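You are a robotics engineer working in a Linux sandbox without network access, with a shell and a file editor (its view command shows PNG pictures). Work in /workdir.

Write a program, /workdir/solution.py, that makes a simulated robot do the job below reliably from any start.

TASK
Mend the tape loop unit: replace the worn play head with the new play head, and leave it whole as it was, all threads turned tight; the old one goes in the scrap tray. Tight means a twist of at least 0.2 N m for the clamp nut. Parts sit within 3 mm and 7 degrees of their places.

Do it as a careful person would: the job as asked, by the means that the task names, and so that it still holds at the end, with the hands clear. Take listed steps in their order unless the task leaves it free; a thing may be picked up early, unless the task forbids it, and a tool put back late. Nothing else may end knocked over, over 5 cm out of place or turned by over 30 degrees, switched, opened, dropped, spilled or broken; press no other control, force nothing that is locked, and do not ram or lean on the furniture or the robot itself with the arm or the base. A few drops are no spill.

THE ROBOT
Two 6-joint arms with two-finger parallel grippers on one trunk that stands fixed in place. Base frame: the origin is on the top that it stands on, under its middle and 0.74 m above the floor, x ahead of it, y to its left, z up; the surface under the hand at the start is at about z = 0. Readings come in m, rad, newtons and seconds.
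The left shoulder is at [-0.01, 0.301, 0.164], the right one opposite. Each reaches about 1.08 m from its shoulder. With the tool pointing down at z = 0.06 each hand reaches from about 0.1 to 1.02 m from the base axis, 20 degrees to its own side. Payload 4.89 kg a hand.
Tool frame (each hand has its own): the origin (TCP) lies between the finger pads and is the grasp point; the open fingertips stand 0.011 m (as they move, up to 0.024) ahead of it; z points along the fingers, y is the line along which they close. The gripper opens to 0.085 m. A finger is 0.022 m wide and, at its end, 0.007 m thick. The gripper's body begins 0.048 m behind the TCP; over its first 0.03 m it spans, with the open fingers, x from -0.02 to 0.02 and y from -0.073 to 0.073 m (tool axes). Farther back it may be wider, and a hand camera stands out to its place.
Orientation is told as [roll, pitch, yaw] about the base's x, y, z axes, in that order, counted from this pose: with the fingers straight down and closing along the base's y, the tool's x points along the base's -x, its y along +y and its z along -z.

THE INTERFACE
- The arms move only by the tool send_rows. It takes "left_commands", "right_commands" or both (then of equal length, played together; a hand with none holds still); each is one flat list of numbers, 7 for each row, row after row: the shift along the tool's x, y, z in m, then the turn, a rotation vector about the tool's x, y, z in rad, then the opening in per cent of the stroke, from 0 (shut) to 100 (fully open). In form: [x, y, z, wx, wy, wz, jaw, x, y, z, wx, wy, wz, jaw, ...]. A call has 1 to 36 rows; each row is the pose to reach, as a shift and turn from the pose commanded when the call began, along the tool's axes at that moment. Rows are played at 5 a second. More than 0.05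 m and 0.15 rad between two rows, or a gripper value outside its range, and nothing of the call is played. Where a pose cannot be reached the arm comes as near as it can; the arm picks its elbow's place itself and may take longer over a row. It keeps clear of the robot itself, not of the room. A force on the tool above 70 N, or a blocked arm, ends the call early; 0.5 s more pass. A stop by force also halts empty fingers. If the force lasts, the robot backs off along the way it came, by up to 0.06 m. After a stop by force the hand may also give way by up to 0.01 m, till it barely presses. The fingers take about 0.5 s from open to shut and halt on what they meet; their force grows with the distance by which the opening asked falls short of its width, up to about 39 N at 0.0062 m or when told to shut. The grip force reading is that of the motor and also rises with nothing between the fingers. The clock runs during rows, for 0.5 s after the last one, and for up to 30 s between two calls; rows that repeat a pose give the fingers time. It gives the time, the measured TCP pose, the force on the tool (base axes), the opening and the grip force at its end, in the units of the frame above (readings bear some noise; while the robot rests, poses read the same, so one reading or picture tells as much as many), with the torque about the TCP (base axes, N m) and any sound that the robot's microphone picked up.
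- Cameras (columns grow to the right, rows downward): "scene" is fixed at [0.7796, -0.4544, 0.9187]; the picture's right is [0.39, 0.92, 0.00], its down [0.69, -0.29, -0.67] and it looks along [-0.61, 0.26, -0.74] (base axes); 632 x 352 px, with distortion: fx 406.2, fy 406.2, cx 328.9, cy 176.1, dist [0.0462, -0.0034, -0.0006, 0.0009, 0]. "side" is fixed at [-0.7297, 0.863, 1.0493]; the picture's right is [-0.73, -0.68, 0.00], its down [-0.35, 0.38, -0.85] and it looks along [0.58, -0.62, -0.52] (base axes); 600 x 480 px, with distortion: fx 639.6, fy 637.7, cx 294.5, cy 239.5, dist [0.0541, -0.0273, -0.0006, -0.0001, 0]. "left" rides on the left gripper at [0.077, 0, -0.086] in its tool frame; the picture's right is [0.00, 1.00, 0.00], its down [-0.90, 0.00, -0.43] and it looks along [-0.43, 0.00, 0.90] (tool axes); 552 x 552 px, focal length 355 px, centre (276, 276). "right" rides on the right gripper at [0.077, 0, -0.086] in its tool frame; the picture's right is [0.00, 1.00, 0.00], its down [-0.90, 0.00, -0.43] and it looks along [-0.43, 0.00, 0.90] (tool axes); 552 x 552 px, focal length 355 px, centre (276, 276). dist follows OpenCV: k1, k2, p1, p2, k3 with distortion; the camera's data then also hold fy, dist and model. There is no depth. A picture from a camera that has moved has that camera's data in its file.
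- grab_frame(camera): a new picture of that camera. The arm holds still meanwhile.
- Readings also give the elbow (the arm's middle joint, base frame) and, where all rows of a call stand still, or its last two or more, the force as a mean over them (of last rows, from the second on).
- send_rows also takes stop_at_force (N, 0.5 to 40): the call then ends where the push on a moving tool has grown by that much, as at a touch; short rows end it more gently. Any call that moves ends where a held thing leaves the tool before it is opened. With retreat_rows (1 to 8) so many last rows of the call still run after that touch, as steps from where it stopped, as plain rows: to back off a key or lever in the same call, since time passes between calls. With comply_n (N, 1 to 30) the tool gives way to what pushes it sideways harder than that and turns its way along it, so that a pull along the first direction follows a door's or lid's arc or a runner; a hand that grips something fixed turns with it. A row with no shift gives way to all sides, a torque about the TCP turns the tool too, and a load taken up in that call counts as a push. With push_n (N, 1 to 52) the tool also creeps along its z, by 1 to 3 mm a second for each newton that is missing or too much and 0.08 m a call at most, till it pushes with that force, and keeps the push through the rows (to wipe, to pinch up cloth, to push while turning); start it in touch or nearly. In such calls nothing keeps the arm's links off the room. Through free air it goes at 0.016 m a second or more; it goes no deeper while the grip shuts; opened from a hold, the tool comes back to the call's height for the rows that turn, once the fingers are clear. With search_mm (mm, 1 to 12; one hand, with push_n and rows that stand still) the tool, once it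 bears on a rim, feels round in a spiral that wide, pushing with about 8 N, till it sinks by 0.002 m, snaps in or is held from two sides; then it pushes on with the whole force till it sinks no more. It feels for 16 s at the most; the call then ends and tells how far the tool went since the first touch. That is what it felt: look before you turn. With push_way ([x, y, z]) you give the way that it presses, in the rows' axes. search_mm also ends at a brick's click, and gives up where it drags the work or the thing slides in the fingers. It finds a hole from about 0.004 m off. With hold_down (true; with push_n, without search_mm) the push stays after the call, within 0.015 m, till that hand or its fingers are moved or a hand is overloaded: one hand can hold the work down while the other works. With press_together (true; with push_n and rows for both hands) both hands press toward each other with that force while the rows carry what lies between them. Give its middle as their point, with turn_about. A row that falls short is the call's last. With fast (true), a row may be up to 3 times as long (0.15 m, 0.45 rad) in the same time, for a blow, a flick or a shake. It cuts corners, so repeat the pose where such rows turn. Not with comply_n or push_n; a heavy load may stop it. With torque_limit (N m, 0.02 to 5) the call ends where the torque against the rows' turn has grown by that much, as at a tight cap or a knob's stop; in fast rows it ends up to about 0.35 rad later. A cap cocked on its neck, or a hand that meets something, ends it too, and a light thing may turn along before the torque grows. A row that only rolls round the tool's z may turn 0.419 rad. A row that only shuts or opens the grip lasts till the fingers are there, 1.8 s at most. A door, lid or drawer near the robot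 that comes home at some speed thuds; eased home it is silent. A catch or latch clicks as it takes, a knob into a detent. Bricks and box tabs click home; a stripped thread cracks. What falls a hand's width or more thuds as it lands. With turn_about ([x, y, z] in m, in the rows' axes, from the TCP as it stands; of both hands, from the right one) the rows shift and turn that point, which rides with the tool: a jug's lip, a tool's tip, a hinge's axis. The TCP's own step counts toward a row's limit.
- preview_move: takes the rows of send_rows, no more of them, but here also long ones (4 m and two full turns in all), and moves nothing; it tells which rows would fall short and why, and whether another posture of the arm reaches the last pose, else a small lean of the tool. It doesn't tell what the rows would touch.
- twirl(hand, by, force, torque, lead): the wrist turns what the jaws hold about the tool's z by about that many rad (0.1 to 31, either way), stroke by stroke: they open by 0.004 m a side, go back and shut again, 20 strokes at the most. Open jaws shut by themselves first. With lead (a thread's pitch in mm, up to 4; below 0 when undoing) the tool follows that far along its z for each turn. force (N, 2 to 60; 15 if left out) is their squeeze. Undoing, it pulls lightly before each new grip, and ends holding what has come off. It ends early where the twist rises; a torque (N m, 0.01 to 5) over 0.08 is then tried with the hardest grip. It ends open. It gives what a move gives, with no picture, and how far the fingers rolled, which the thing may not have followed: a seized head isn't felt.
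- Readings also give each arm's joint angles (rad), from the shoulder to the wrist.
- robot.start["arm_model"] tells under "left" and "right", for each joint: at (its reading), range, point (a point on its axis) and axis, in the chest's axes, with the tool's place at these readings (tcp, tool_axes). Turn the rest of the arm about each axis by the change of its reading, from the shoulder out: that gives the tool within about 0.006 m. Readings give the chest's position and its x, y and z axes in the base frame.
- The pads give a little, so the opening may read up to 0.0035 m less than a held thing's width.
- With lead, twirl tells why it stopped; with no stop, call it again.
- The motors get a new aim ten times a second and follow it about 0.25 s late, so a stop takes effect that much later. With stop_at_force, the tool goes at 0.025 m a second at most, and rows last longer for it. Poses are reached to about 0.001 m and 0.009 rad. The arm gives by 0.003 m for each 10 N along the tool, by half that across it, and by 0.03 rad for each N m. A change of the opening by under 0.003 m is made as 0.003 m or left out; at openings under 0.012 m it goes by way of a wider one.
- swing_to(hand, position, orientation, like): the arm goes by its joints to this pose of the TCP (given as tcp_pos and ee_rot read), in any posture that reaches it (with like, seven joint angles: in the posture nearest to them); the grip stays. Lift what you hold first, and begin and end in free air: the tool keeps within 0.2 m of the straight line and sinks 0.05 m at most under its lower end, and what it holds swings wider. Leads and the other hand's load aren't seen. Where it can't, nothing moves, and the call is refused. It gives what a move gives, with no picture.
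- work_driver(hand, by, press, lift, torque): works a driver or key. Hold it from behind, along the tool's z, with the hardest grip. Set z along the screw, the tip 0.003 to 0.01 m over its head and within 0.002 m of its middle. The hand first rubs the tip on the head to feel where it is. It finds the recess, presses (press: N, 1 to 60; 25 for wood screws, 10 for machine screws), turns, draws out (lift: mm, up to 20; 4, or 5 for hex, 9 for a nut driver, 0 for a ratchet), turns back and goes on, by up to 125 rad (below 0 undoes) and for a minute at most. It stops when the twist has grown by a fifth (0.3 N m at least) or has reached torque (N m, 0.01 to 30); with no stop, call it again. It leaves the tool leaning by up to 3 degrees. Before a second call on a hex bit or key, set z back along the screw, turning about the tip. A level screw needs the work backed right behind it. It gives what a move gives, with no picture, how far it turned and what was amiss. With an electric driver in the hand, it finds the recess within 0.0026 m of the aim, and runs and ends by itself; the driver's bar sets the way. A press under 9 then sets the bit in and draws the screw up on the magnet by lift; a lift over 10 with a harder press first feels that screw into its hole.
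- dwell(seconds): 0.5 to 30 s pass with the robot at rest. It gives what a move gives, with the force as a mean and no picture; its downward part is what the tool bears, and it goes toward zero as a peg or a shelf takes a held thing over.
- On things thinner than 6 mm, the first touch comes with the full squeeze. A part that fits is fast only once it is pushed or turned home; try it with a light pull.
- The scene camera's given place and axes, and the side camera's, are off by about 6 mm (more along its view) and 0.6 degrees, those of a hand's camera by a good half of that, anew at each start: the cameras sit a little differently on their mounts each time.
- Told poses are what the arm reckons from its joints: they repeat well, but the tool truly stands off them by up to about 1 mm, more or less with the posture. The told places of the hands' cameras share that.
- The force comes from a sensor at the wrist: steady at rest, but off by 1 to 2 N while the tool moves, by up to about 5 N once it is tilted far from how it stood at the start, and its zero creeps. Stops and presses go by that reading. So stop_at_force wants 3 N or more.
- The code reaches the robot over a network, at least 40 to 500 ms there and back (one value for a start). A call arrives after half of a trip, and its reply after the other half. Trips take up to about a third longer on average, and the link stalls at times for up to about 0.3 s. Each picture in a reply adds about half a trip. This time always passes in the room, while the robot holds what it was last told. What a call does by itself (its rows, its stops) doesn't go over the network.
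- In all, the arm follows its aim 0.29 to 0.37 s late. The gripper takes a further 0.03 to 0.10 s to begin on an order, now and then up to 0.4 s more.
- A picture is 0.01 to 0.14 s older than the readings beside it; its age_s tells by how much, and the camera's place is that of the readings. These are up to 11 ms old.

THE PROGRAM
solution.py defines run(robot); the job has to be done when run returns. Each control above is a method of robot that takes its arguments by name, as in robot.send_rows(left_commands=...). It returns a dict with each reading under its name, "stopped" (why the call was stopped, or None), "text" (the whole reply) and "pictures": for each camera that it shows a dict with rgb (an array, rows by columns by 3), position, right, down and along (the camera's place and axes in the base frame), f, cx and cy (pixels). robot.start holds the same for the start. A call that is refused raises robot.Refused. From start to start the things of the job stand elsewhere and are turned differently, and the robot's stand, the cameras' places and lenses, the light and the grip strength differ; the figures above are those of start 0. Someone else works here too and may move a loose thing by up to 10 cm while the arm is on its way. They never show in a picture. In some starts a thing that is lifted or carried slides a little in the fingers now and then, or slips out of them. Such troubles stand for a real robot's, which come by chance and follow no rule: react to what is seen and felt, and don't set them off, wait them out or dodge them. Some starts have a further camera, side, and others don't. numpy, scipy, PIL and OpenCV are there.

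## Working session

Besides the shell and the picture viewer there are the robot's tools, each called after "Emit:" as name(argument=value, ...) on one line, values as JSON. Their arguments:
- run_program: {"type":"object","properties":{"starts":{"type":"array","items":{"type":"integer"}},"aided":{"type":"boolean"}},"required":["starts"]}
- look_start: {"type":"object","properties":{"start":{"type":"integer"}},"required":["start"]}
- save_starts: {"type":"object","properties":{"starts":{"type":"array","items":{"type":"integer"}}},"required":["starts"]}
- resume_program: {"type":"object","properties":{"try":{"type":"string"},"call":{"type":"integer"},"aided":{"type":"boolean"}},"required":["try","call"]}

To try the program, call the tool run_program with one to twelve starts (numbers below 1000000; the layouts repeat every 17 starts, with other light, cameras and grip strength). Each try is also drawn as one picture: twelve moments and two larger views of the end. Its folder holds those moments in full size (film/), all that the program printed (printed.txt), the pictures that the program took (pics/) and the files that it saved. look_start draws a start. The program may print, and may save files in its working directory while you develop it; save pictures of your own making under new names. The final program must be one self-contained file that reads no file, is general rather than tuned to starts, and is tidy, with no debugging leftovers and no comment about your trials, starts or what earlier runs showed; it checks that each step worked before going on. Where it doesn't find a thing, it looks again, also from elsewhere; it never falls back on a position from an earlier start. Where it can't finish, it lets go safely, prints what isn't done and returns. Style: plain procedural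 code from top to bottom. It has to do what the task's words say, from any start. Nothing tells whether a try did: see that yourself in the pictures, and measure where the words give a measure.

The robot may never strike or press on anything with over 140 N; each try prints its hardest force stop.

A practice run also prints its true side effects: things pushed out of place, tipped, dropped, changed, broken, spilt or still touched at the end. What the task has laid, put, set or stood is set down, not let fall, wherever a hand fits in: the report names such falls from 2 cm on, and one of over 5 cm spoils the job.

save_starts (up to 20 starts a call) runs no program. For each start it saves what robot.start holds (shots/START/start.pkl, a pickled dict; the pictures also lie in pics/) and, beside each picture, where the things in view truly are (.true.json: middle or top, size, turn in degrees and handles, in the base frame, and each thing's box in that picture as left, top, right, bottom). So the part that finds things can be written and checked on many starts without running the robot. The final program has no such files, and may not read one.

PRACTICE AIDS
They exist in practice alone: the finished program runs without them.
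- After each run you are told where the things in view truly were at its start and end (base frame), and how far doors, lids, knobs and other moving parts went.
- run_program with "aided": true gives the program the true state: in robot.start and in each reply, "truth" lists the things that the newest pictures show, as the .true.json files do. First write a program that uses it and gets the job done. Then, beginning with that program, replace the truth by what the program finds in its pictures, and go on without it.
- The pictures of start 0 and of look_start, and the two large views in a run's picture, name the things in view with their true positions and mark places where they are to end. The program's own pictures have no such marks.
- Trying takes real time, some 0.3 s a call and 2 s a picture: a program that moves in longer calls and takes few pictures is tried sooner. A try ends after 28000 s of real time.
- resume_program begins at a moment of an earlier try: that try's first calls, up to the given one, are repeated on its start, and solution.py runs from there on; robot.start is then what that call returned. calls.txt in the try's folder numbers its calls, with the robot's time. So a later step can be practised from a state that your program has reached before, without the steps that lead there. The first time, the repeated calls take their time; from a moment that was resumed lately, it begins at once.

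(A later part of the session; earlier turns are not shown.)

```bash
cd /workdir && sed -n 1,420p dev/sol.py
```

```text
"""Replace the worn play head of the tape loop unit, with the left hand and its camera.

Poses of things are 4 x 4 matrices, with the origin in the middle of the thing's foot; the
fingers close along a part's y. The unit's origin lies on the table under its middle head,
with x along the row of heads. A pose of the hand is [x, y, z, yaw, lean].
"""
from itertools import product

import cv2
import numpy as np
from scipy.spatial.transform import Rotation

PI = np.pi


class Trouble(Exception):
    """A step cannot be finished."""


class Mishap(Exception):
    """A step went wrong and is worth another try."""


# ---------------------------------------------------------------- geometry

def frame(place=(0, 0, 0), yaw=0.0, pitch=0.0, roll=0.0):
    pose = np.eye(4)
    pose[:3, :3] = Rotation.from_euler('xyz', [roll, pitch, yaw]).as_matrix()
    pose[:3, 3] = place
    return pose


def to_pose(twist):
    pose = np.eye(4)
    pose[:3, :3] = Rotation.from_rotvec(twist[3:]).as_matrix()
    pose[:3, 3] = twist[:3]
    return pose


def to_twist(pose):
    return np.r_[pose[:3, 3], Rotation.from_matrix(pose[:3, :3]).as_rotvec()]


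def between(a, b):
    return np.linalg.solve(a, b)


def apply(pose, points):
    return points @ pose[:3, :3].T + pose[:3, 3]


def yaw_of(pose):
    return np.arctan2(-pose[0, 1], pose[1, 1])


def wrap(angle, period=2 * PI):
    return (angle + period / 2) % period - period / 2


def gap(a, b):
    return np.hypot(*(a[:2, 3] - b[:2, 3]))


def heading(yaw):
    return np.array([np.cos(yaw), np.sin(yaw), 0])


def lattice(xs, ys, zs):
    return np.stack(np.meshgrid(xs, ys, zs, indexing='ij'), -1).reshape(-1, 3).astype(float)


def filled(half_x, half_y, heights, middle=0.0):
    return lattice(middle + np.linspace(-half_x, half_x, 2 + int(half_x / 0.007)),
                   np.linspace(-half_y, half_y, 2 + int(half_y / 0.007)), heights)


# ---------------------------------------------------------------- the sizes of the things

# Half length, half width and half height of the parts.
HALVES = {'cover': (0.0985, 0.026, 0.0325), 'nut': (0.0125, 0.0125, 0.0065), 'bar': (0.089, 0.009, 0.0045),
          'shield': (0.0485, 0.0145, 0.0055), 'head': (0.011, 0.009, 0.015)}

# Blocks that the hand must keep off: half length, half width, height, middle along x and y.
BLOCKS = {
    'unit': [(0.15, 0.09, 0.072, 0, 0.012), (0.095, 0.022, 0.076, 0, 0), (0.1, 0.023, 0.0815, 0, 0.066),
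             (0.048, 0.008, 0.082, 0.07, -0.054), (0.049, 0.015, 0.085, 0, 0), (0.027, 0.011, 0.106, -0.018, 0),
             (0.007, 0.007, 0.132, -0.078, 0), (0.007, 0.007, 0.132, 0.078, 0),
             (0.007, 0.007, 0.098, -0.124, -0.003), (0.011, 0.011, 0.098, 0.124, -0.003),
             (0.007, 0.007, 0.098, -0.124, 0.063), (0.007, 0.007, 0.098, 0.124, 0.063)],
    'leaflet': [(0.22, 0.1, 0.275, 0, 0)],
    'tray': [(0.055, 0.055, 0.004, 0, 0), (0.055, 0.002, 0.022, 0, -0.053), (0.055, 0.002, 0.022, 0, 0.053),
             (0.002, 0.055, 0.022, -0.053, 0), (0.002, 0.055, 0.022, 0.053, 0)],
    'pad': [(0.035, 0.035, 0.012, 0, 0)],
    **{kind: [(x, y, 2 * z, 0, 0)] for kind, (x, y, z) in HALVES.items()},
}
LEAFLET_SLOPE = np.radians(62)

# The heights of the table, the tray's floor, the pad, the unit's deck and the window in the deck.
TRAY_FLOOR, WINDOW = 0.004, 0.0815
LEVELS = (0.0, TRAY_FLOOR, 0.012, 0.072, WINDOW)

SEATS = {
    'cover': frame([0, 0, 0.072]),
    'left nut': frame([-0.078, 0, 0.117]),
    'right nut': frame([0.078, 0, 0.117]),
    'bar': frame([0, 0, 0.108]),
    'shield': frame([0, 0, 0.097]),
    'worn head': frame([0.036, 0, 0.076], PI / 2),
    'new head': frame([0.036, 0, 0.076], PI / 2),
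}
INNER = ['left nut', 'right nut', 'bar', 'shield']
PITCH, THREAD = 0.001, 0.006

# The small parts wait on the window, right behind their seats.
PARKING = {'left nut': frame([-0.078, 0.066, WINDOW]), 'right nut': frame([0.078, 0.066, WINDOW]),
           'shield': frame([0, 0.066, WINDOW])}

# The height of the grasp point over a part's foot.
GRIP = {'cover': 0.045, 'nut': 0.026, 'bar': 0.0255, 'shield': 0.0255, 'head': 0.041}


def kind_of(name):
    return name.split()[-1]


def half_of(name):
    return np.array(HALVES[kind_of(name)])


def middle_of(name, pose):
    return pose[:3, 3] + pose[:3, 2] * half_of(name)[2]


def body_of(name, spare=0.0):
    """Points on a part's top and bottom, in its frame."""
    x, y, z = half_of(name)
    return filled(x + spare, y + spare, [-spare, 2 * z + spare])


def tipped(name, roll=0.0, pitch=0.0, yaw=0.0):
    """The pose of a part that is turned like this and rests on the origin."""
    pose = frame(yaw=yaw, pitch=pitch, roll=roll)
    pose[:3, 3] = [0, 0, np.abs(pose[2, :3]) @ half_of(name)] - middle_of(name, pose)
    return pose


# ---------------------------------------------------------------- what the things look like

# A picture is read as tones: log brightness, log blue/red, log green/red. A kind of edge
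# is two weightings of the step in tone from outside to inside; the better one counts.
BRIGHT = [0, 3.3, 0, 2.0, 0, 0]
DULL = [0, 3.3, 0, -2.5, 0, 0]
LIGHTER = [2.0, 0, 0] * 2
DARKER = [-2.5, 0, 0] * 2
GREYER = [0, 5.0, 0] * 2
BLUE = [0, 1.7, 0] * 2
RED = [0, 0, -2.0] * 2
EITHER = [3.0, 2.0, 0, -3.0, 2.0, 0]
FAINT = [7.0, 5.0, 0, -7.0, 5.0, 0]


def outline(corners, z, kind, spacing):
    """Rows of point, outward normal and kind of edge along a level polygon."""
    corners = np.array(corners, float)
    rows = []
    for a, b in zip(corners, np.roll(corners, -1, 0)):
        length = np.linalg.norm(b - a)
        count = max(1, round(length / spacing))
        dx, dy = (b - a) / length
        rows += [[*(a + (i + 0.5) / count * (b - a)), z, dy, -dx, 0, *kind] for i in range(count)]
    return np.array(rows)


def oblong(half_x, half_y, y=0.0):
    return [(-half_x, y - half_y), (half_x, y - half_y), (half_x, y + half_y), (-half_x, y + half_y)]


def disc(radius, count):
    return [(radius * np.cos(a), radius * np.sin(a)) for a in np.arange(count) * 2 * PI / count]


def with_kind(edges, kind):
    return np.column_stack([edges[:, :6], np.tile(kind, (len(edges), 1))])


def placed(edges, pose):
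    return np.column_stack([apply(pose, edges[:, :3]), edges[:, 3:6] @ pose[:3, :3].T, edges[:, 6:]])


HEAD_TOP = [(0.0108, -0.0088), (0.0108, 0.0088)] + [
    (-0.004 - 0.0068 * np.sin(a), 0.0088 * np.cos(a)) for a in np.linspace(0, PI, 10)]
EDGES = {
    'unit': np.vstack([outline(oblong(0.1423, 0.0672, 0.0272), 0.072, LIGHTER, 0.008),
                       outline(oblong(0.1, 0.021, 0.066), 0.072, DARKER, 0.008)]),
    'leaflet': placed(outline(oblong(0.21, 0.15, 0.15), 0, BRIGHT, 0.03),
                      frame([0, -0.0965, 0], roll=LEAFLET_SLOPE)),
    'tray': outline(oblong(0.0535, 0.0535), 0.022, RED, 0.008),
    'pad': np.vstack([outline(oblong(0.035, 0.035), 0.012, GREYER, 0.006),
                      outline(oblong(0.031, 0.031), 0.012, DARKER, 0.006)]),
    'cover': outline(oblong(0.085, 0.006), 0.0654, DULL, 0.005),
    'cover on its side': np.vstack([outline(oblong(0.0985, 0.0325), 0.052, FAINT, 0.012),
                                    outline(oblong(0.075, 0.0008, -0.0085), 0.052, DARKER, 0.02),
                                    outline(oblong(0.075, 0.0008, -0.0205), 0.052, DARKER, 0.02)]),
    'cover upside down': np.vstack([outline(oblong(0.0985, 0.026), 0.065, BRIGHT, 0.012),
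                                    outline(oblong(0.096, 0.0235), 0.065, DARKER, 0.012)]),
    'nut': np.vstack([outline(disc(0.0123, 20), 0.013, BRIGHT, 1),
                      outline(disc(0.0032, 10), 0.013, DARKER, 1)]),
    'bar': outline(oblong(0.089, 0.009), 0.009, BLUE, 0.005),
    'shield': outline(oblong(0.0479, 0.0142), 0.011, DULL, 0.004),
    'head': outline(HEAD_TOP, 0.03, BRIGHT, 0.0022),
    'head on its side': outline(oblong(0.015, 0.008), 0.018, BRIGHT, 0.003),
    'head on its back': outline(oblong(0.015, 0.0088), 0.022, BRIGHT, 0.003),
}

# How a part lies in the level frame of these edges, if not upright, and after what turn they look the same.
LIES = {'cover on its side': tipped('cover', PI / 2), 'cover upside down': tipped('cover', PI),
        'head on its side': tipped('head', PI / 2, yaw=PI / 2), 'head on its back': tipped('head', pitch=PI / 2)}
PERIODS = {'unit': 2 * PI, 'leaflet': 2 * PI, 'head': 2 * PI, 'cover on its side': 2 * PI,
           'tray': PI / 2, 'pad': PI / 2}

# How far a fit may shift and turn a pose that is only being checked.
FIXED = np.array([0.0005, 0.0005, 0.0003, 0.001, 0.001, 0.003])
LOOSE = np.array([0.001, 0.001, 0.003, 0.02, 0.02, 0.02])

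state = {}


# ---------------------------------------------------------------- seeing

def make_view(picture, opening):
    """A picture with its camera, and the part of it that the fingers leave free."""
    rgb = picture['rgb'].astype(np.float32)
    soft = cv2.GaussianBlur(rgb, (0, 0), 0.8) + 4
    log = np.log(soft)
    tone = np.dstack([np.log(soft.mean(2)), log[..., 2] - log[..., 0], log[..., 1] - log[..., 0]])
    axes = np.column_stack([picture['right'], picture['down'], picture['along']])
    told = frame(picture['position'])
    told[:3, :3] = Rotation.from_matrix(axes).as_matrix()
    centre = np.array([picture['cx'], picture['cy']]) - 0.5
    down, across = (np.indices(rgb.shape[:2]) - centre[::-1, None, None]) / picture['f']
    free = (down < 0.06) | ((np.abs(across) < opening / 0.28 - 0.03) & (down < 0.55))
    free = np.pad(free[5:-5, 5:-5], 5).astype(np.uint8)
    return dict(rgb=rgb, tone=tone, told=told, f=picture['f'], centre=centre, free=free)


def hide(view, points, rim):
    """Disregard the part of a picture that these points span."""
    corners = cv2.convexHull(project(view, points).clip(-5000, 5000).astype(np.int32))
    cv2.fillConvexPoly(view['free'], corners, 0)
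    cv2.polylines(view['free'], [corners], True, 0, rim)


def project(view, points, mount=None):
    camera = view['told'] @ (state['mount'] if mount is None else mount)
    local = (points - camera[:3, 3]) @ camera[:3, :3]
    return view['centre'] + view['f'] * local[..., :2] / np.maximum(local[..., 2:], 1e-3)


def pick(image, pixels):
    cells = np.clip(pixels + 0.5, 0, np.array(image.shape[::-1]) - 1).astype(int)
    return image[cells[..., 1], cells[..., 0]]


def visible(view, pixels):
    return pick(view['free'], pixels) > 0


def sample(image, pixels):
    flat = pixels.reshape(-1, 2).astype(np.float32)
    padded = np.vstack([flat, np.zeros((-len(flat) % 1024, 2), np.float32)]).reshape(-1, 1024, 2)
    values = cv2.remap(image, padded, None, cv2.INTER_LINEAR, borderMode=cv2.BORDER_REPLICATE)
    return values.reshape(-1, 3)[:len(flat)].reshape(*pixels.shape[:-1], 3)


def trace(view, edges, pose, reach):
    """Look for each edge point along its normal, up to `reach` pixels either way."""
    edges = placed(edges, pose)
    pixels = project(view, edges[:, :3])
    normals = project(view, edges[:, :3] + 1e-3 * edges[:, 3:6]) - pixels
    normals /= np.linalg.norm(normals, axis=1, keepdims=True) + 1e-9
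    steps = np.arange(-reach - 3.5, reach + 3.6, 0.5)
    line = pixels[:, None] + steps[:, None] * normals[:, None]
    band = line + np.array([-1, 0, 1])[:, None, None, None] * (normals[:, ::-1] * [-1, 1])[:, None]
    tone, rgb = sample(view['tone'], band).mean(0), sample(view['rgb'], band).mean(0)
    kinds = edges[:, 6:].reshape(-1, 2, 3)
    contrast = np.einsum('psc,pkc->psk', tone[:, 4:-10] - tone[:, 10:-4], kinds).max(2)
    best = np.argmax(np.tanh(contrast) * (1 - 0.3 * (steps[7:-7] / reach) ** 2), 1)
    rows = np.arange(len(edges))
    window = best[:, None] + np.arange(1, 14)
    slope = np.einsum('pwc,pc->pw', rgb[rows[:, None], window - 1] - rgb[rows[:, None], window + 1],
                      rgb[rows, best + 4] - rgb[rows, best + 10]).clip(0)
    slope = np.maximum(slope - 0.3 * slope.max(1, keepdims=True), 1e-9)
    offsets = np.sum(slope * steps[window], 1) / slope.sum(1)
    seen = visible(view, pixels)
    return dict(pixels=pixels + offsets[:, None] * normals, normals=normals, offsets=offsets,
                seen=seen, weights=np.clip(2 * contrast[rows, best] - 0.5, 0, 1) * seen)


def fit(views, edges, start, slack, reaches=(5, 3, 2, 2), mount_slack=0.0):
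    """Fit a pose (and with mount_slack the camera's mount); give it with the share of edges met."""
    mount = state['mount']

    def poses(x):
        return start @ to_pose(x[:6] * slack), mount @ to_pose(x[6:] * mount_slack)

    def misses(x, traces):
        moved, tried = poses(x)
        points = apply(moved, edges[:, :3])
        return np.concatenate([np.sum((project(view, points, tried) - t['pixels']) * t['normals'], 1)
                               for view, t in zip(views, traces)])

    x, pose = np.zeros(12), start
    for reach in reaches:
        traces = [trace(view, edges, pose, reach) for view in views]
        miss = misses(x, traces)
        slopes = np.column_stack([(misses(x + 0.01 * e, traces) - miss) / 0.01 for e in np.eye(12)])
        miss -= slopes @ x
        strength = np.concatenate([t['weights'] for t in traces])
        for _ in range(8):
            weights = strength / (1 + ((miss + slopes @ x) / (reach / 2)) ** 2) ** 2
            x = -np.linalg.solve(slopes.T @ (slopes * weights[:, None]) + np.eye(12),
                                 slopes.T @ (weights * miss))
        pose, state['mount'] = poses(x)
    traces = [trace(view, edges, pose, 2) for view in views]
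    met = sum(np.sum(t['weights'] * (np.abs(t['offsets']) < 1.2)) for t in traces)
    return pose, met / max(sum(t['seen'].sum() for t in traces), min(50, 0.6 * len(edges)))


def search(views, edges, centre, radius, cell, yaws, count=4):
    """The level poses round `centre`, at its height, whose edges show best."""
    near = int(radius / cell)
    rim = int(np.hypot(edges[:, 0], edges[:, 1]).max() / cell) + 2
    axis = np.arange(-near - rim, near + rim + 1) * cell
    slopes, maps = {}, {}

    def edge_map(z, sector, kind):
        if z not in slopes:
            points = centre + lattice(axis, axis, [z]).reshape(len(axis), len(axis), 3)
            slopes[z] = []
            for view in views:
                pixels = project(view, points)
                tone = sample(view['tone'], pixels)
                slopes[z].append((cv2.Sobel(tone, -1, 0, 1) / 4, cv2.Sobel(tone, -1, 1, 0) / 4,
                                  visible(view, pixels).astype(np.float32)))
        if (z, sector, kind) not in maps:
            cos, sin = float(np.cos(sector * PI / 8)), float(np.sin(sector * PI / 8))
            total, shown = 0.03, 0.1
            for dx, dy, seen in slopes[z]:
                a, b = cv2.split(cv2.transform(-cos * dx - sin * dy, np.reshape(kind, (2, 3))))
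                total = total + seen * cv2.dilate(np.clip(np.maximum(a, b), 0, 1), np.ones((2, 2)))
                shown = shown + seen
            maps[z, sector, kind] = total / shown
        return maps[z, sector, kind]

    size = 2 * near + 1
    best, best_yaw = np.zeros((size, size), np.float32), np.zeros((size, size))
    for yaw in yaws:
        score = np.zeros_like(best)
        for x, y, z, nx, ny, _, *kind in placed(edges, frame(yaw=yaw)):
            i, j = rim + round(x / cell + 0.5), rim + round(y / cell + 0.5)
            sector = round(np.arctan2(ny, nx) * 8 / PI) % 16
            score += edge_map(round(z, 3), sector, tuple(kind))[i:i + size, j:j + size]
        best_yaw[score > best] = yaw
        best = np.maximum(best, score)
    peaks = np.argwhere(best == cv2.dilate(best, np.ones((9, 9))))
    peaks = peaks[np.argsort(-best[tuple(peaks.T)])[:count]]
    return [frame(centre + [(i - near) * cell, (j - near) * cell, 0], best_yaw[i, j]) for i, j in peaks]


def tinted(views, edges, pose, name):
    """The share of the points just inside a part's outline that have its colour."""
    rim = edges[(edges[:, 6:] == edges[0, 6:]).all(1)]
    points = apply(pose, rim[:, :3] - 0.003 * rim[:, 3:6])
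    tones = [np.zeros((1, 3))]
    for view in views:
        pixels = project(view, points)
        tones.append(sample(view['tone'], pixels)[visible(view, pixels)] - state['wood'])
    light, blue, _ = np.vstack(tones).T
    if name == 'bar':
        return np.mean(blue > 0.7)
    if name == 'worn head':
        return np.mean(light > -2.5)
    return np.mean((blue > 0.15) & (blue < 1.1) & (light > (-1.0 if name == 'new head' else -2.2)))


def changes(view, old, name):
    """A vote for each pixel: 1 where it differs from an older picture from the same place, -0.4 where not.

    Things that are known to have moved don't count, nor does the old place of the part that is sought.
    """
    view = dict(view, free=view['free'].copy())
    for other in [*SEATS, 'tray', 'pad']:
        poses = [known[other] for known in (old['places'], places())[:1 + (other != name)] if other in known]
        if len(poses) == 1 or (poses and np.abs(poses[0] - poses[1]).max() > 0.004):
            x, y, height = np.max(BLOCKS[kind_of(other)], 0)[:3]
            for pose in poses:
                corners = apply(pose, lattice([-x, x], [-y, y], [0, height]))
                shade = np.array([[1, 1, 0], [1, -1, 0], [-1, 1, 0], [-1, -1, 0]]) * 0.3 * height * (other != name)
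                hide(view, np.vstack([corners + shift for shift in shade]), 5)
    anchors = lattice([-0.1, 0.1], [-0.1, 0.1], [0.06]) + apply(view['told'], np.array([0, 0, 0.3])) * [1, 1, 0]
    warp = cv2.getPerspectiveTransform(*[project(each, anchors).astype(np.float32) for each in (old, view)])
    aligned = cv2.warpPerspective(old['rgb'], warp, view['free'].shape[::-1], borderMode=cv2.BORDER_REPLICATE)
    before, now = [np.log(cv2.GaussianBlur(rgb, (0, 0), 1.0) + 20) for rgb in (aligned, view['rgb'])]
    now -= np.median((now - before)[view['free'] > 0], axis=0)
    step = now - np.clip(now, cv2.erode(before, np.ones((3, 3))), cv2.dilate(before, np.ones((3, 3))))
    # Darkening counts least, as it may be a shadow.
    amount = np.max([np.ptp(step, axis=2) / 0.1, step.mean(2) / 0.2, step.mean(2) / -0.45], axis=0)
    return np.clip(1.8 * amount - 0.8, -0.4, 1) * view['free']


def fit_outline(name, views, votes, centre, radius):
    """The pose under `centre` in which a part covers the most votes, and in how many pictures it does."""
    half, random = half_of(name), state['random']
    spacing = np.sqrt(half @ np.roll(half, 1)) / 5
    marks = [(np.arange(count) * 2 + 1) / count - 1 for count in np.maximum(2, np.round(2 * half / spacing))]
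    faces = [lattice(*marks[:axis], [1], *marks[axis + 1:]) for axis in range(3)]
    points = np.vstack(faces) * half
    areas = np.vstack([np.tile(np.eye(3)[axis] / half[axis] / len(face), (len(face), 1))
                       for axis, face in enumerate(faces)]) / np.linalg.norm(1 / half)
    corners = lattice(np.linspace(-0.9, 0.9, 2 + int(half[0] / 0.012)), [-0.8, 0.8], [-0.8, 0.8]) * half
```

```bash
cd /workdir && sed -n 420,875p dev/sol.py
```

```text
    corners = lattice(np.linspace(-0.9, 0.9, 2 + int(half[0] / 0.012)), [-0.8, 0.8], [-0.8, 0.8]) * half
    # A long part has to rest on something on either side of its middle.
    ends = [way * corners[:, 0] > -0.0125 for way in (1, -1)]
    no_support = [name, 'leaflet'] if half[0] < 0.036 else [name]
    distances = [np.linalg.norm(view['told'][:3, 3] - [*centre[:2], 0.06]) for view in views]

    def blurred(size):
        return [cv2.GaussianBlur(image, (0, 0), size * view['f'] / distance)
                for view, image, distance in zip(views, votes, distances)]

    def score(images, places, turns):
        axes, total = turns.inv().as_matrix(), 0
        for view, image, distance in zip(views, images, distances):
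            toward = turns.inv().apply(view['told'][:3, 3] - places)
            facing = points * np.sign(toward)[:, None]
            rays = toward[:, None] - facing
            sizes = np.sum(np.abs(rays) * areas, 2) * distance ** 2 / np.sum(rays ** 2, 2) ** 1.5
            total += np.sum(sizes * pick(image, project(view, places[:, None] + facing @ axes)), 1)
        lows = places[:, None] + corners @ axes
        sunk = (np.minimum(roof(lows, -0.003, SEATS), max(WINDOW, SEATS[name][2, 3])) - lows[..., 2]).max(1)
        gaps = lows[..., 2] - roof(lows, 0.005, no_support) - 0.3 * half.min() - 0.003
        afloat = np.max([gaps[:, end].min(1) for end in ends], 0)
        likely = (np.ptp(lows[..., 2], axis=1) < 0.14) & (lows[..., 2].max(1) < 0.2) & (places[:, 2] < centre[2])
        return total * likely - 60 * np.maximum(0, sunk) - 40 * np.maximum(0, afloat)

    places = centre + random.uniform([-radius, -radius, -centre[2]], [radius, radius, 0], (300000, 3))
    places = places[places[:, 2] > np.minimum(roof(places, 0, SEATS), WINDOW) + 0.7 * half.min()]
    tally = sum(pick(image, project(view, places)) for view, image in zip(views, blurred(half.min() / 2)))
    places = places[np.argsort(-tally)[:2000]]
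    turns = Rotation.from_quat(random.normal(size=(len(places), 4)))
    for keep, size in ((400, 1.5), (150, 1.0), (60, 0.5), (30, 0.3), (30, 0.15)):
        images = blurred(spacing * max(size, 0.45))
        best = score(images, places, turns)
        order = np.argsort(-best)[:keep]
        places, turns, best = places[order], turns[order], best[order]
        for _ in range(30):
            jolts = random.normal(size=(2, keep, 3)) * random.uniform(0, 1.5 * size * spacing, (keep, 1))
            shifted = places + turns.apply(0.6 * jolts[0] * np.sqrt(half / np.median(half)))
            turned = turns * Rotation.from_rotvec(jolts[1] / np.hypot(np.roll(half, 1), np.roll(half, 2)))
            tried = score(images, shifted, turned)
            better = (tried > best)[:, None]
            places, best = np.where(better, shifted, places), np.maximum(best, tried)
            turns = Rotation.from_quat(np.where(better, turned.as_quat(), turns.as_quat()))
    # A box looks the same after a half turn about any of its axes; the least turn is the likeliest.
    winner = np.argmax(best)
    alike = turns[winner] * Rotation.from_rotvec(PI * np.eye(4, 3))
    turn = max(alike, key=lambda turn: np.sum(turn.as_matrix() * where(name)[:3, :3]))
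    return to_pose(np.r_[places[winner], turn.as_rotvec()]) @ frame(half * [0, 0, -1]), best[winner]


# ---------------------------------------------------------------- where the things are

def shape_of(name):
    """Which edges a thing shows: None if it stands on end, 'tilted' if its pose is only roughly known."""
    return state['shapes'].get(name, kind_of(name))


def where(name):
    if name in state['seated']:
        return state['things']['unit'] @ state['seated'][name]
    return state['things'][name]


def places():
    return {name: where(name) for name in [*state['things'], *state['seated']]}


def top_of(name, points, margin):
    """The height of a thing, widened by a margin, at these points; 0 beside it."""
    pose, blocks = where(name), np.array(BLOCKS[kind_of(name)])
    offsets = points * [1, 1, 0] - pose[:3, 3]
    near = np.hypot(offsets[..., 0], offsets[..., 1]) < np.linalg.norm(blocks[0, :3]) + 2 * abs(margin) + 0.02
    local, up = offsets[near] @ pose[:3, :3], pose[2, :3] + 1e-9
    tops, top = np.zeros(near.shape), np.zeros(len(local))
    for half_x, half_y, height, x, y in blocks:
        spread = ([half_x, half_y, height / 2] + margin * np.sqrt(np.abs(1 - up ** 2))) / np.abs(up)
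        level = ([x, y, height / 2] - local) / up
        enter, leave = (level - spread).max(1), (level + spread).min(1)
        top = np.maximum(top, leave * (leave > enter))
    if name == 'leaflet':
        top = np.minimum(top, (local[:, 1] + 0.105 + margin) * np.tan(LEAFLET_SLOPE))
    tops[near] = top
    return tops


def roof(points, margin, without=()):
    """The height of what is known to stand at these points, widened by a margin."""
    tops = [top_of(name, points, margin) for name in places() if name not in without]
    return np.max([np.zeros(points.shape[:-1]), *tops], axis=0)


def on_wood(points):
    """Which of these points lie over bare table."""
    cells = ((points[..., :2] - [TABLE[0][0], TABLE[1][0]]) / 0.005).round().astype(int)
    cells = np.clip(cells, 0, np.array(state['bare'].shape) - 1)
    return state['bare'][cells[..., 0], cells[..., 1]]


def borne(points, level):
    """Whether the table, or something on it, would bear a part at these points and this height."""
    ring = points.mean(0) + [[x, y, 0] for x, y in disc(0.07, 12)]
    return abs(roof(points, 0, SEATS).max() - level) < 0.002 and (level > 0 or on_wood(ring).any())


def find(name, views, centre, radius, known=None):
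    """The best level match for a thing round `centre`, as quality, shape and pose.

    With `known`, only the shape, the height and the turn that it is believed to have are tried.
    """
    astray = known is None and name in SEATS
    shapes, levels = [shape_of(name)], [0.0]
    if astray:
        shapes = [shape for shape in EDGES if shape.startswith(kind_of(name))]
        span = np.arange(-radius, radius, 0.005)
        floors = roof(centre + lattice(span, span, [0]), 0, SEATS)
        # The unit has too many edges of its own for a wide search on it.
        levels = [level for level in LEVELS if np.any(np.abs(floors - level) < 0.001) and min(level, radius) < 0.05]
    elif known is not None:
        known = known @ np.linalg.inv(LIES.get(shapes[0], frame()))
        levels = [known[2, 3]]
    twins = [pose for other, pose in state['things'].items() if other != name and kind_of(other) == kind_of(name)]
    found = [(0.0, shapes[0], frame())]
    for shape, level in product(shapes, levels):
        edges = with_kind(EDGES[shape], DULL) if name == 'worn head' else EDGES[shape]
        if level > 0.05 and name != 'bar':
            edges = with_kind(edges, EITHER)
        size = np.hypot(edges[:, 0], edges[:, 1]).max()
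        cell = float(np.clip(size / 45, 0.001, 0.006))
        period = PERIODS.get(shape, PI)
        if 'nut' in name:
            yaws = [0.0]
        elif known is not None:
            yaws = yaw_of(known) + np.arange(-0.3, 0.3, 1.8 * cell / size)
        elif name in ('unit', 'leaflet'):
            yaws = np.arange(-0.8, 0.8, 1.8 * cell / size) - PI / 2
        else:
            yaws = np.arange(0, period, 1.8 * cell / size)
        starts = [start for start in search(views, edges, np.r_[centre[:2], level], radius, cell, yaws)
                  if all(gap(start, twin) > 0.015 for twin in twins)]
        slack = np.array([0.004, 0.004, 0.0003, 0.001, 0.001, 0.001 if 'nut' in name else 0.08])
        for start in starts + [known] * (known is not None):
            if astray and not borne(apply(start, 0.6 * edges[:, :3]), start[2, 3]):
                continue
            pose, quality = fit(views, edges, start, slack, (3, 2, 2) if size < 0.03 else (10, 5, 3, 2, 2))
            if astray and 'cover ' not in shape:
                quality *= tinted(views, EDGES[shape], pose, name)
            quality += 0.03 * (start is known)
            yaw = yaw_of(pose)
            if 'head on' in shape:
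                # A head that has toppled lies with its top away from where it stood.
                yaw += PI * ((pose[:3, 3] - state['stood']) @ pose[:3, 0] < 0) * astray
            elif name in state['things']:
                before = yaw_of(state['things'][name] @ np.linalg.inv(LIES.get(shape, frame())))
                yaw = before if 'nut' in name else before + wrap(yaw - before, period)
            found.append((quality, shape, frame([*pose[:2, 3], start[2, 3]], yaw) @ LIES.get(shape, frame())))
    return max(found, key=lambda match: match[0])


def note(name, views, centre, radius, known=None, least=0.5):
    """Look for a thing in these views and, if it is there, remember its place."""
    if not views:
        return False
    quality, shape, pose = find(name, views, centre, radius, known)
    if quality > least:
        state['things'][name], state['shapes'][name] = pose, shape
    return quality > least


def map_table(views):
    """Mark the bare wood that hangs together with the table round the unit."""
    points = lattice(*TABLE, [0]).reshape(len(TABLE[0]), len(TABLE[1]), 3)
    tones, seen = [], []
    for view in views:
        pixels = project(view, points)
        tones.append(sample(view['tone'], pixels))
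        seen.append(visible(view, pixels))
    tones, seen = np.array(tones), np.array(seen)
    away = np.linalg.norm(points - where('unit')[:3, 3], axis=-1)
    state['wood'] = np.median(tones[seen & (away < 0.35) & (roof(points, 0.03) == 0)], axis=0)
    bare = np.zeros(away.shape, bool)
    for tone, shown in zip(tones - state['wood'], seen):
        light = tone[..., 0].astype(np.float32)
        even = cv2.morphologyEx(light, cv2.MORPH_GRADIENT, np.ones((3, 3))) < 0.25
        bare |= shown & even & (light > -0.7) & (np.abs(tone[..., 1:]) < [0.2, 0.12]).all(-1)
    bare = cv2.erode((bare & (roof(points, 0) == 0)).astype(np.uint8), np.ones((5, 5)), borderValue=0)
    labels = cv2.connectedComponents(bare)[1]
    state['bare'] = np.isin(labels, labels[(bare > 0) & (away < 0.25)])


# ---------------------------------------------------------------- moving the hand

DOWN = np.diag([-1.0, 1.0, -1.0, 1.0])
UP = np.array([0, 0, 1.0, 0, 0])
STROKE = 0.085
CAMERA, CAMERA_AXIS = np.array([0.077, 0, -0.086]), np.array([-0.4307, 0, 0.9025])
LEANS = (0, 0.35, 0.6, 0.87, 0.79, 0.96, -0.35, -0.62)
ARM_FOOT = np.array([0.06, 0.42])
TABLE = (np.arange(0.08, 0.7, 0.005), np.arange(-0.5, 0.66, 0.005))
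TURN_ROOM = "left joints allow a turn about the tool's z of"


def hand_pose(hand):
    return frame(hand[:3], hand[3], hand[4]) @ DOWN


def hand_of(pose, near_yaw=0.0):
    yaw, back = yaw_of(pose), -pose[:3, 2]
    lean = np.arctan2(back[0] * np.cos(yaw) + back[1] * np.sin(yaw), back[2])
    return np.r_[pose[:3, 3], near_yaw + wrap(yaw - near_yaw), lean]


def reading(name):
    return np.array(state['reply'][state['side'] + '_' + name], float)


def measured():
    roll, pitch, yaw = reading('ee_rot')
    return frame(reading('tcp_pos'), yaw, pitch, roll) @ DOWN


def here():
    joints = reading('joint angles')
    return hand_of(state['aim'], joints[-1] - joints[0])


def use(side):
    state['side'] = side
    state['aim'], state['opening'] = measured(), min(STROKE, float(reading('grip_width')))


def rows_for(hands):
    rows, turn = [], np.array([0, 0, 0, 1.0])
    for hand in hands:
        step = between(state['aim'], hand_pose(hand))
        quaternion = Rotation.from_matrix(step[:3, :3]).as_quat()
        turn = quaternion if quaternion @ turn > 0 else -quaternion
        sine = np.linalg.norm(turn[:3]) + 1e-12
        rows += [*step[:3, 3], *(2 * np.arctan2(sine, turn[3]) * turn[:3] / sine),
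                 100 * state['opening'] / STROKE]
    return {state['side'] + '_commands': [float(value) for value in rows]}


def line(goals, step, turn=0.13, start=None):
    hands, last = [], here() if start is None else start
    for goal in goals:
        change = goal - last
        count = int(max(np.linalg.norm(change[:3]) / step, np.linalg.norm(change[3:]) / turn)) + 1
        hands += [last + change * (i + 1) / count for i in range(count)]
        last = goal
    return hands


def reachable(hands):
    picks = np.unique(np.linspace(0, len(hands) - 1, 36).round().astype(int))
    try:
        answer = state['robot'].preview_move(**rows_for([hands[i] for i in picks]))
    except state['robot'].Refused:
        return False
    return 'every row' in answer['text']


def check_hold():
    name, offset = state['held']
    loose = name not in state['seated']
    if reading('grip_width') < 0.005 or (loose and reading('grasp_force') < 3):
        state['held'] = None
        if loose:
            state['things'][name], state['shapes'][name] = measured() @ offset, 'tilted'
            state['stood'], state['upset'] = where(name)[:3, 3], True
            state['lost'].add(name)
            state['strayed'].add(name)
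        raise Mishap(f'the {name} slipped out of the fingers')


def play(hands, **options):
    """Play rows; tell whether a touch or a torque that was asked for ended them."""
    for first in range(0, len(hands), 36):
        part = hands[first:first + 36]
        reply = state['reply'] = state['robot'].send_rows(**rows_for(part), **options)
        state['snapped'] |= 'snap' in reply['text']
        short = any('out of reach' in key for key in reply)
        freed = reply['stopped'] or short or 'push_n' in options
        state['aim'] = measured() if freed else hand_pose(part[-1])
        if state['held']:
            check_hold()
        if reply['stopped'] and options:
            return True
        if reply['stopped'] or short:
            raise Mishap(f"a move ended early: {reply['stopped'] or 'out of reach'}")
    return False


def move(*goals, step=0.03, turn=0.13, **options):
    return play(line(goals, step, turn), **options)


def settle():
    """In free air, draw the aim toward the measured pose, so that small errors don't add up."""
    error = to_twist(between(state['aim'], measured()))
    large = np.linalg.norm(error[:3]) > 0.0015 or np.linalg.norm(error[3:]) > 0.015
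    state['aim'] = state['aim'] @ to_pose(error * (1.0 if large else 0.4))


def set_opening(opening):
    state['opening'] = opening
    play([here()])


def look():
    picture = state['robot'].grab_frame(camera='left')['pictures']['left']
    view = dict(make_view(picture, float(reading('grip_width'))), hand=here())
    if state['held']:
        hide(view, apply(measured(), load_points()), 16)
    return view


def load_points():
    """Points on the held part, in the tool's frame, with some room for it to slide."""
    name, offset = state['held']
    points = apply(offset, body_of(name, 0.012 if shape_of(name) == 'tilted' else 0.0))
    return np.vstack([points, points + [0, 0, 0.75 * half_of(name)[2]]])


def hull(opening):
    """Points on the fingers, the gripper, the camera and the wrist, in the tool's frame."""
    return np.vstack([filled(0.011, opening / 2 + 0.008, [0.024]), filled(0.011, opening / 2 + 0.012, [0]),
                      filled(0.014, opening / 2 + 0.033, [-0.017]), filled(0.02, opening / 4 + 0.052, [-0.048]),
                      filled(0.02, 0.07, [-0.075]), filled(0.04, 0.04, [-0.078]),
                      filled(0.022, 0.025, [-0.068, -0.103], 0.078),
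                      [(x, y, z) for x, y in disc(0.056, 20) for z in (-0.095, -0.11, -0.125, -0.15, -0.175)],
                      lattice([-0.09, 0, 0.09], [-0.09, 0, 0.09], [-0.21])])


def wrist_offset(hand):
    """Where the wrist is, seen from above, from the arm's foot."""
    return hand[:2] + 0.242 * np.sin(hand[4]) * heading(hand[3])[:2] - ARM_FOOT


def arm_bearing(hand):
    """The direction in which the arm points, with the hand at this pose."""
    reach = wrist_offset(hand)
    return np.arctan2(reach[1], reach[0]) + np.arcsin(min(1.0, 0.134 / np.linalg.norm(reach)))


def wrist_underside(hand):
    """Points under the joints between the forearm and the wrist."""
    pose, arm = hand_pose(hand), frame(yaw=arm_bearing(hand))
    outward = np.cross(pose[:3, 2], arm[:3, 1])
    arm[:3, 3] = pose[:3, 3] - 0.242 * pose[:3, 2] - 0.1 * outward / np.linalg.norm(outward)
    return apply(arm, lattice(np.arange(-0.04, 0.07, 0.02), np.arange(-0.05, 0.19, 0.02), [-0.06]))


def headroom(hands, opening, margin, part=None, clutter=0.0):
    """How far the hand, at each of these poses, is above the table and what stands on it.

    The fingers may reach round `part`. Where the table isn't bare, it counts as `clutter` high.
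    """
    local = np.vstack([hull(opening), load_points()]) if state['held'] else hull(opening)
    points = np.array([apply(hand_pose(hand), local) for hand in hands])
    tops = np.maximum(roof(points, margin, [part]), clutter * ~on_wood(points))
    if part:
        tops = np.maximum(tops, top_of(part, points, 0) * (local[:, 2] < -0.04))
    wrists = np.array([wrist_underside(hand) for hand in hands])
    return np.minimum((points[..., 2] - tops).min(1), (wrists[..., 2] - roof(wrists, margin)).min(1))


def clear_heights(hands, clutter=0.0):
    """The least heights at which the hand may travel. A load is carried low, and so more slowly."""
    opening, margin = (float(reading('grip_width')), 0.011) if state['held'] else (STROKE, 0.022)
    return np.array(hands)[:, 2] - headroom(hands, opening, margin, clutter=clutter) + margin


def route(goal, then=()):
    """Rows to a goal that keep low but clear of everything, or None if the arm can't follow any."""
    start = here()
    step = 0.012 if state['held'] else 0.04
    routes = []
    for via in [None, (0.27, 0.0), (0.27, 0.15), (0.3, 0.3), (0.4, 0.42), (0.35, 0.48)]:
        middle = (start + goal) / 2
        if via:
            middle[:2] = via
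        hands = np.array([start] + line([middle, goal], step))
        # The arm can't bring its wrist close to its own foot.
        offsets = np.array([wrist_offset(hand) for hand in hands])
        radii, ramp = np.linalg.norm(offsets, axis=1), 0.02 * np.arange(len(hands))
        wanted = np.minimum(0.28, np.minimum(radii[0] + ramp, radii[-1] + ramp[::-1]))
        hands[:, :2] += offsets * np.maximum(wanted / radii - 1, 0)[:, None]
        clear = clear_heights(hands, 0.018)
        if state['held']:
            hands[1:-1, 2] = min(start[2], goal[2])
        heights = np.max([hands[:, 2], clear, np.r_[clear[1:], 0], np.r_[0, clear[:-1]]], 0)
        hands[:, 2] = np.minimum(np.maximum.accumulate(heights), np.maximum.accumulate(heights[::-1])[::-1])
        length = np.linalg.norm(np.diff(hands[:, :3], axis=0), axis=1).sum()
        routes.append((length + 3 * hands[:, 2].max() + 6 * hands[:, 2].mean() * bool(state['held']), hands))
    for _, hands in sorted(routes, key=lambda entry: entry[0])[:3]:
        rows = line([*hands, goal], 1.2 * step, 0.14)
        if reachable(rows + list(then)):
            return rows
    return None


def windings(goal):
    """The goal with each count of whole wrist turns that the joint may allow, the nearest first."""
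    if np.linalg.norm(wrist_offset(goal)) < 0.17:
        return []
    pan = -arm_bearing(goal)
    yaws = [yaw for yaw in wrap(goal[3]) + np.array([-2 * PI, 0, 2 * PI]) if abs(yaw + pan) < 3.1]
    return [np.r_[goal[:3], yaw, goal[4]] for yaw in sorted(yaws, key=lambda yaw: abs(yaw + pan))]


def travel(goal, onward=()):
    """Go to a goal from which the hand can go on by these shifts; tell whether there was a way."""
    for wound in windings(goal):
        rows = route(wound, [wound + shift for shift in onward])
        if rows:
            if not state['held']:
                state['opening'] = STROKE
            play(rows)
            settle()
            return True
    return False


def hover(goal, least):
    """The pose over a goal, at least so much higher, where hand and load are clear of everything."""
    return goal + UP * max(least, clear_heights([goal])[0] - goal[2])


def rise(step=0.01):
    move(hover(here(), 0.0), step=step)
    settle()


def line_up(goal):
    over = np.r_[goal[:2], here()[2], goal[3:]]
    move(over, over, step=0.015)
    settle()


def push(force, rows, **options):
    """Press along the fingers, then ease off again."""
    play([here()] * rows, push_n=force, **options)
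    move(here() + 0.0003 * max(0.0, reading('force')[2] - 1.5) * UP)
    state['aim'] = measured()


def view_from(target, distance, yaw, lean):
    """The pose of the hand at which its camera looks at a point."""
    hand = np.array([0, 0, 0, yaw, lean], float)
    hand[:3] = target - apply(hand_pose(hand), CAMERA + distance * CAMERA_AXIS)
    return hand


# ---------------------------------------------------------------- looking round

SURVEY = np.array([[0.55, 0.35, 0.42, 0, 0.3], [0.36, 0.33, 0.42, 0, 0.2],
```

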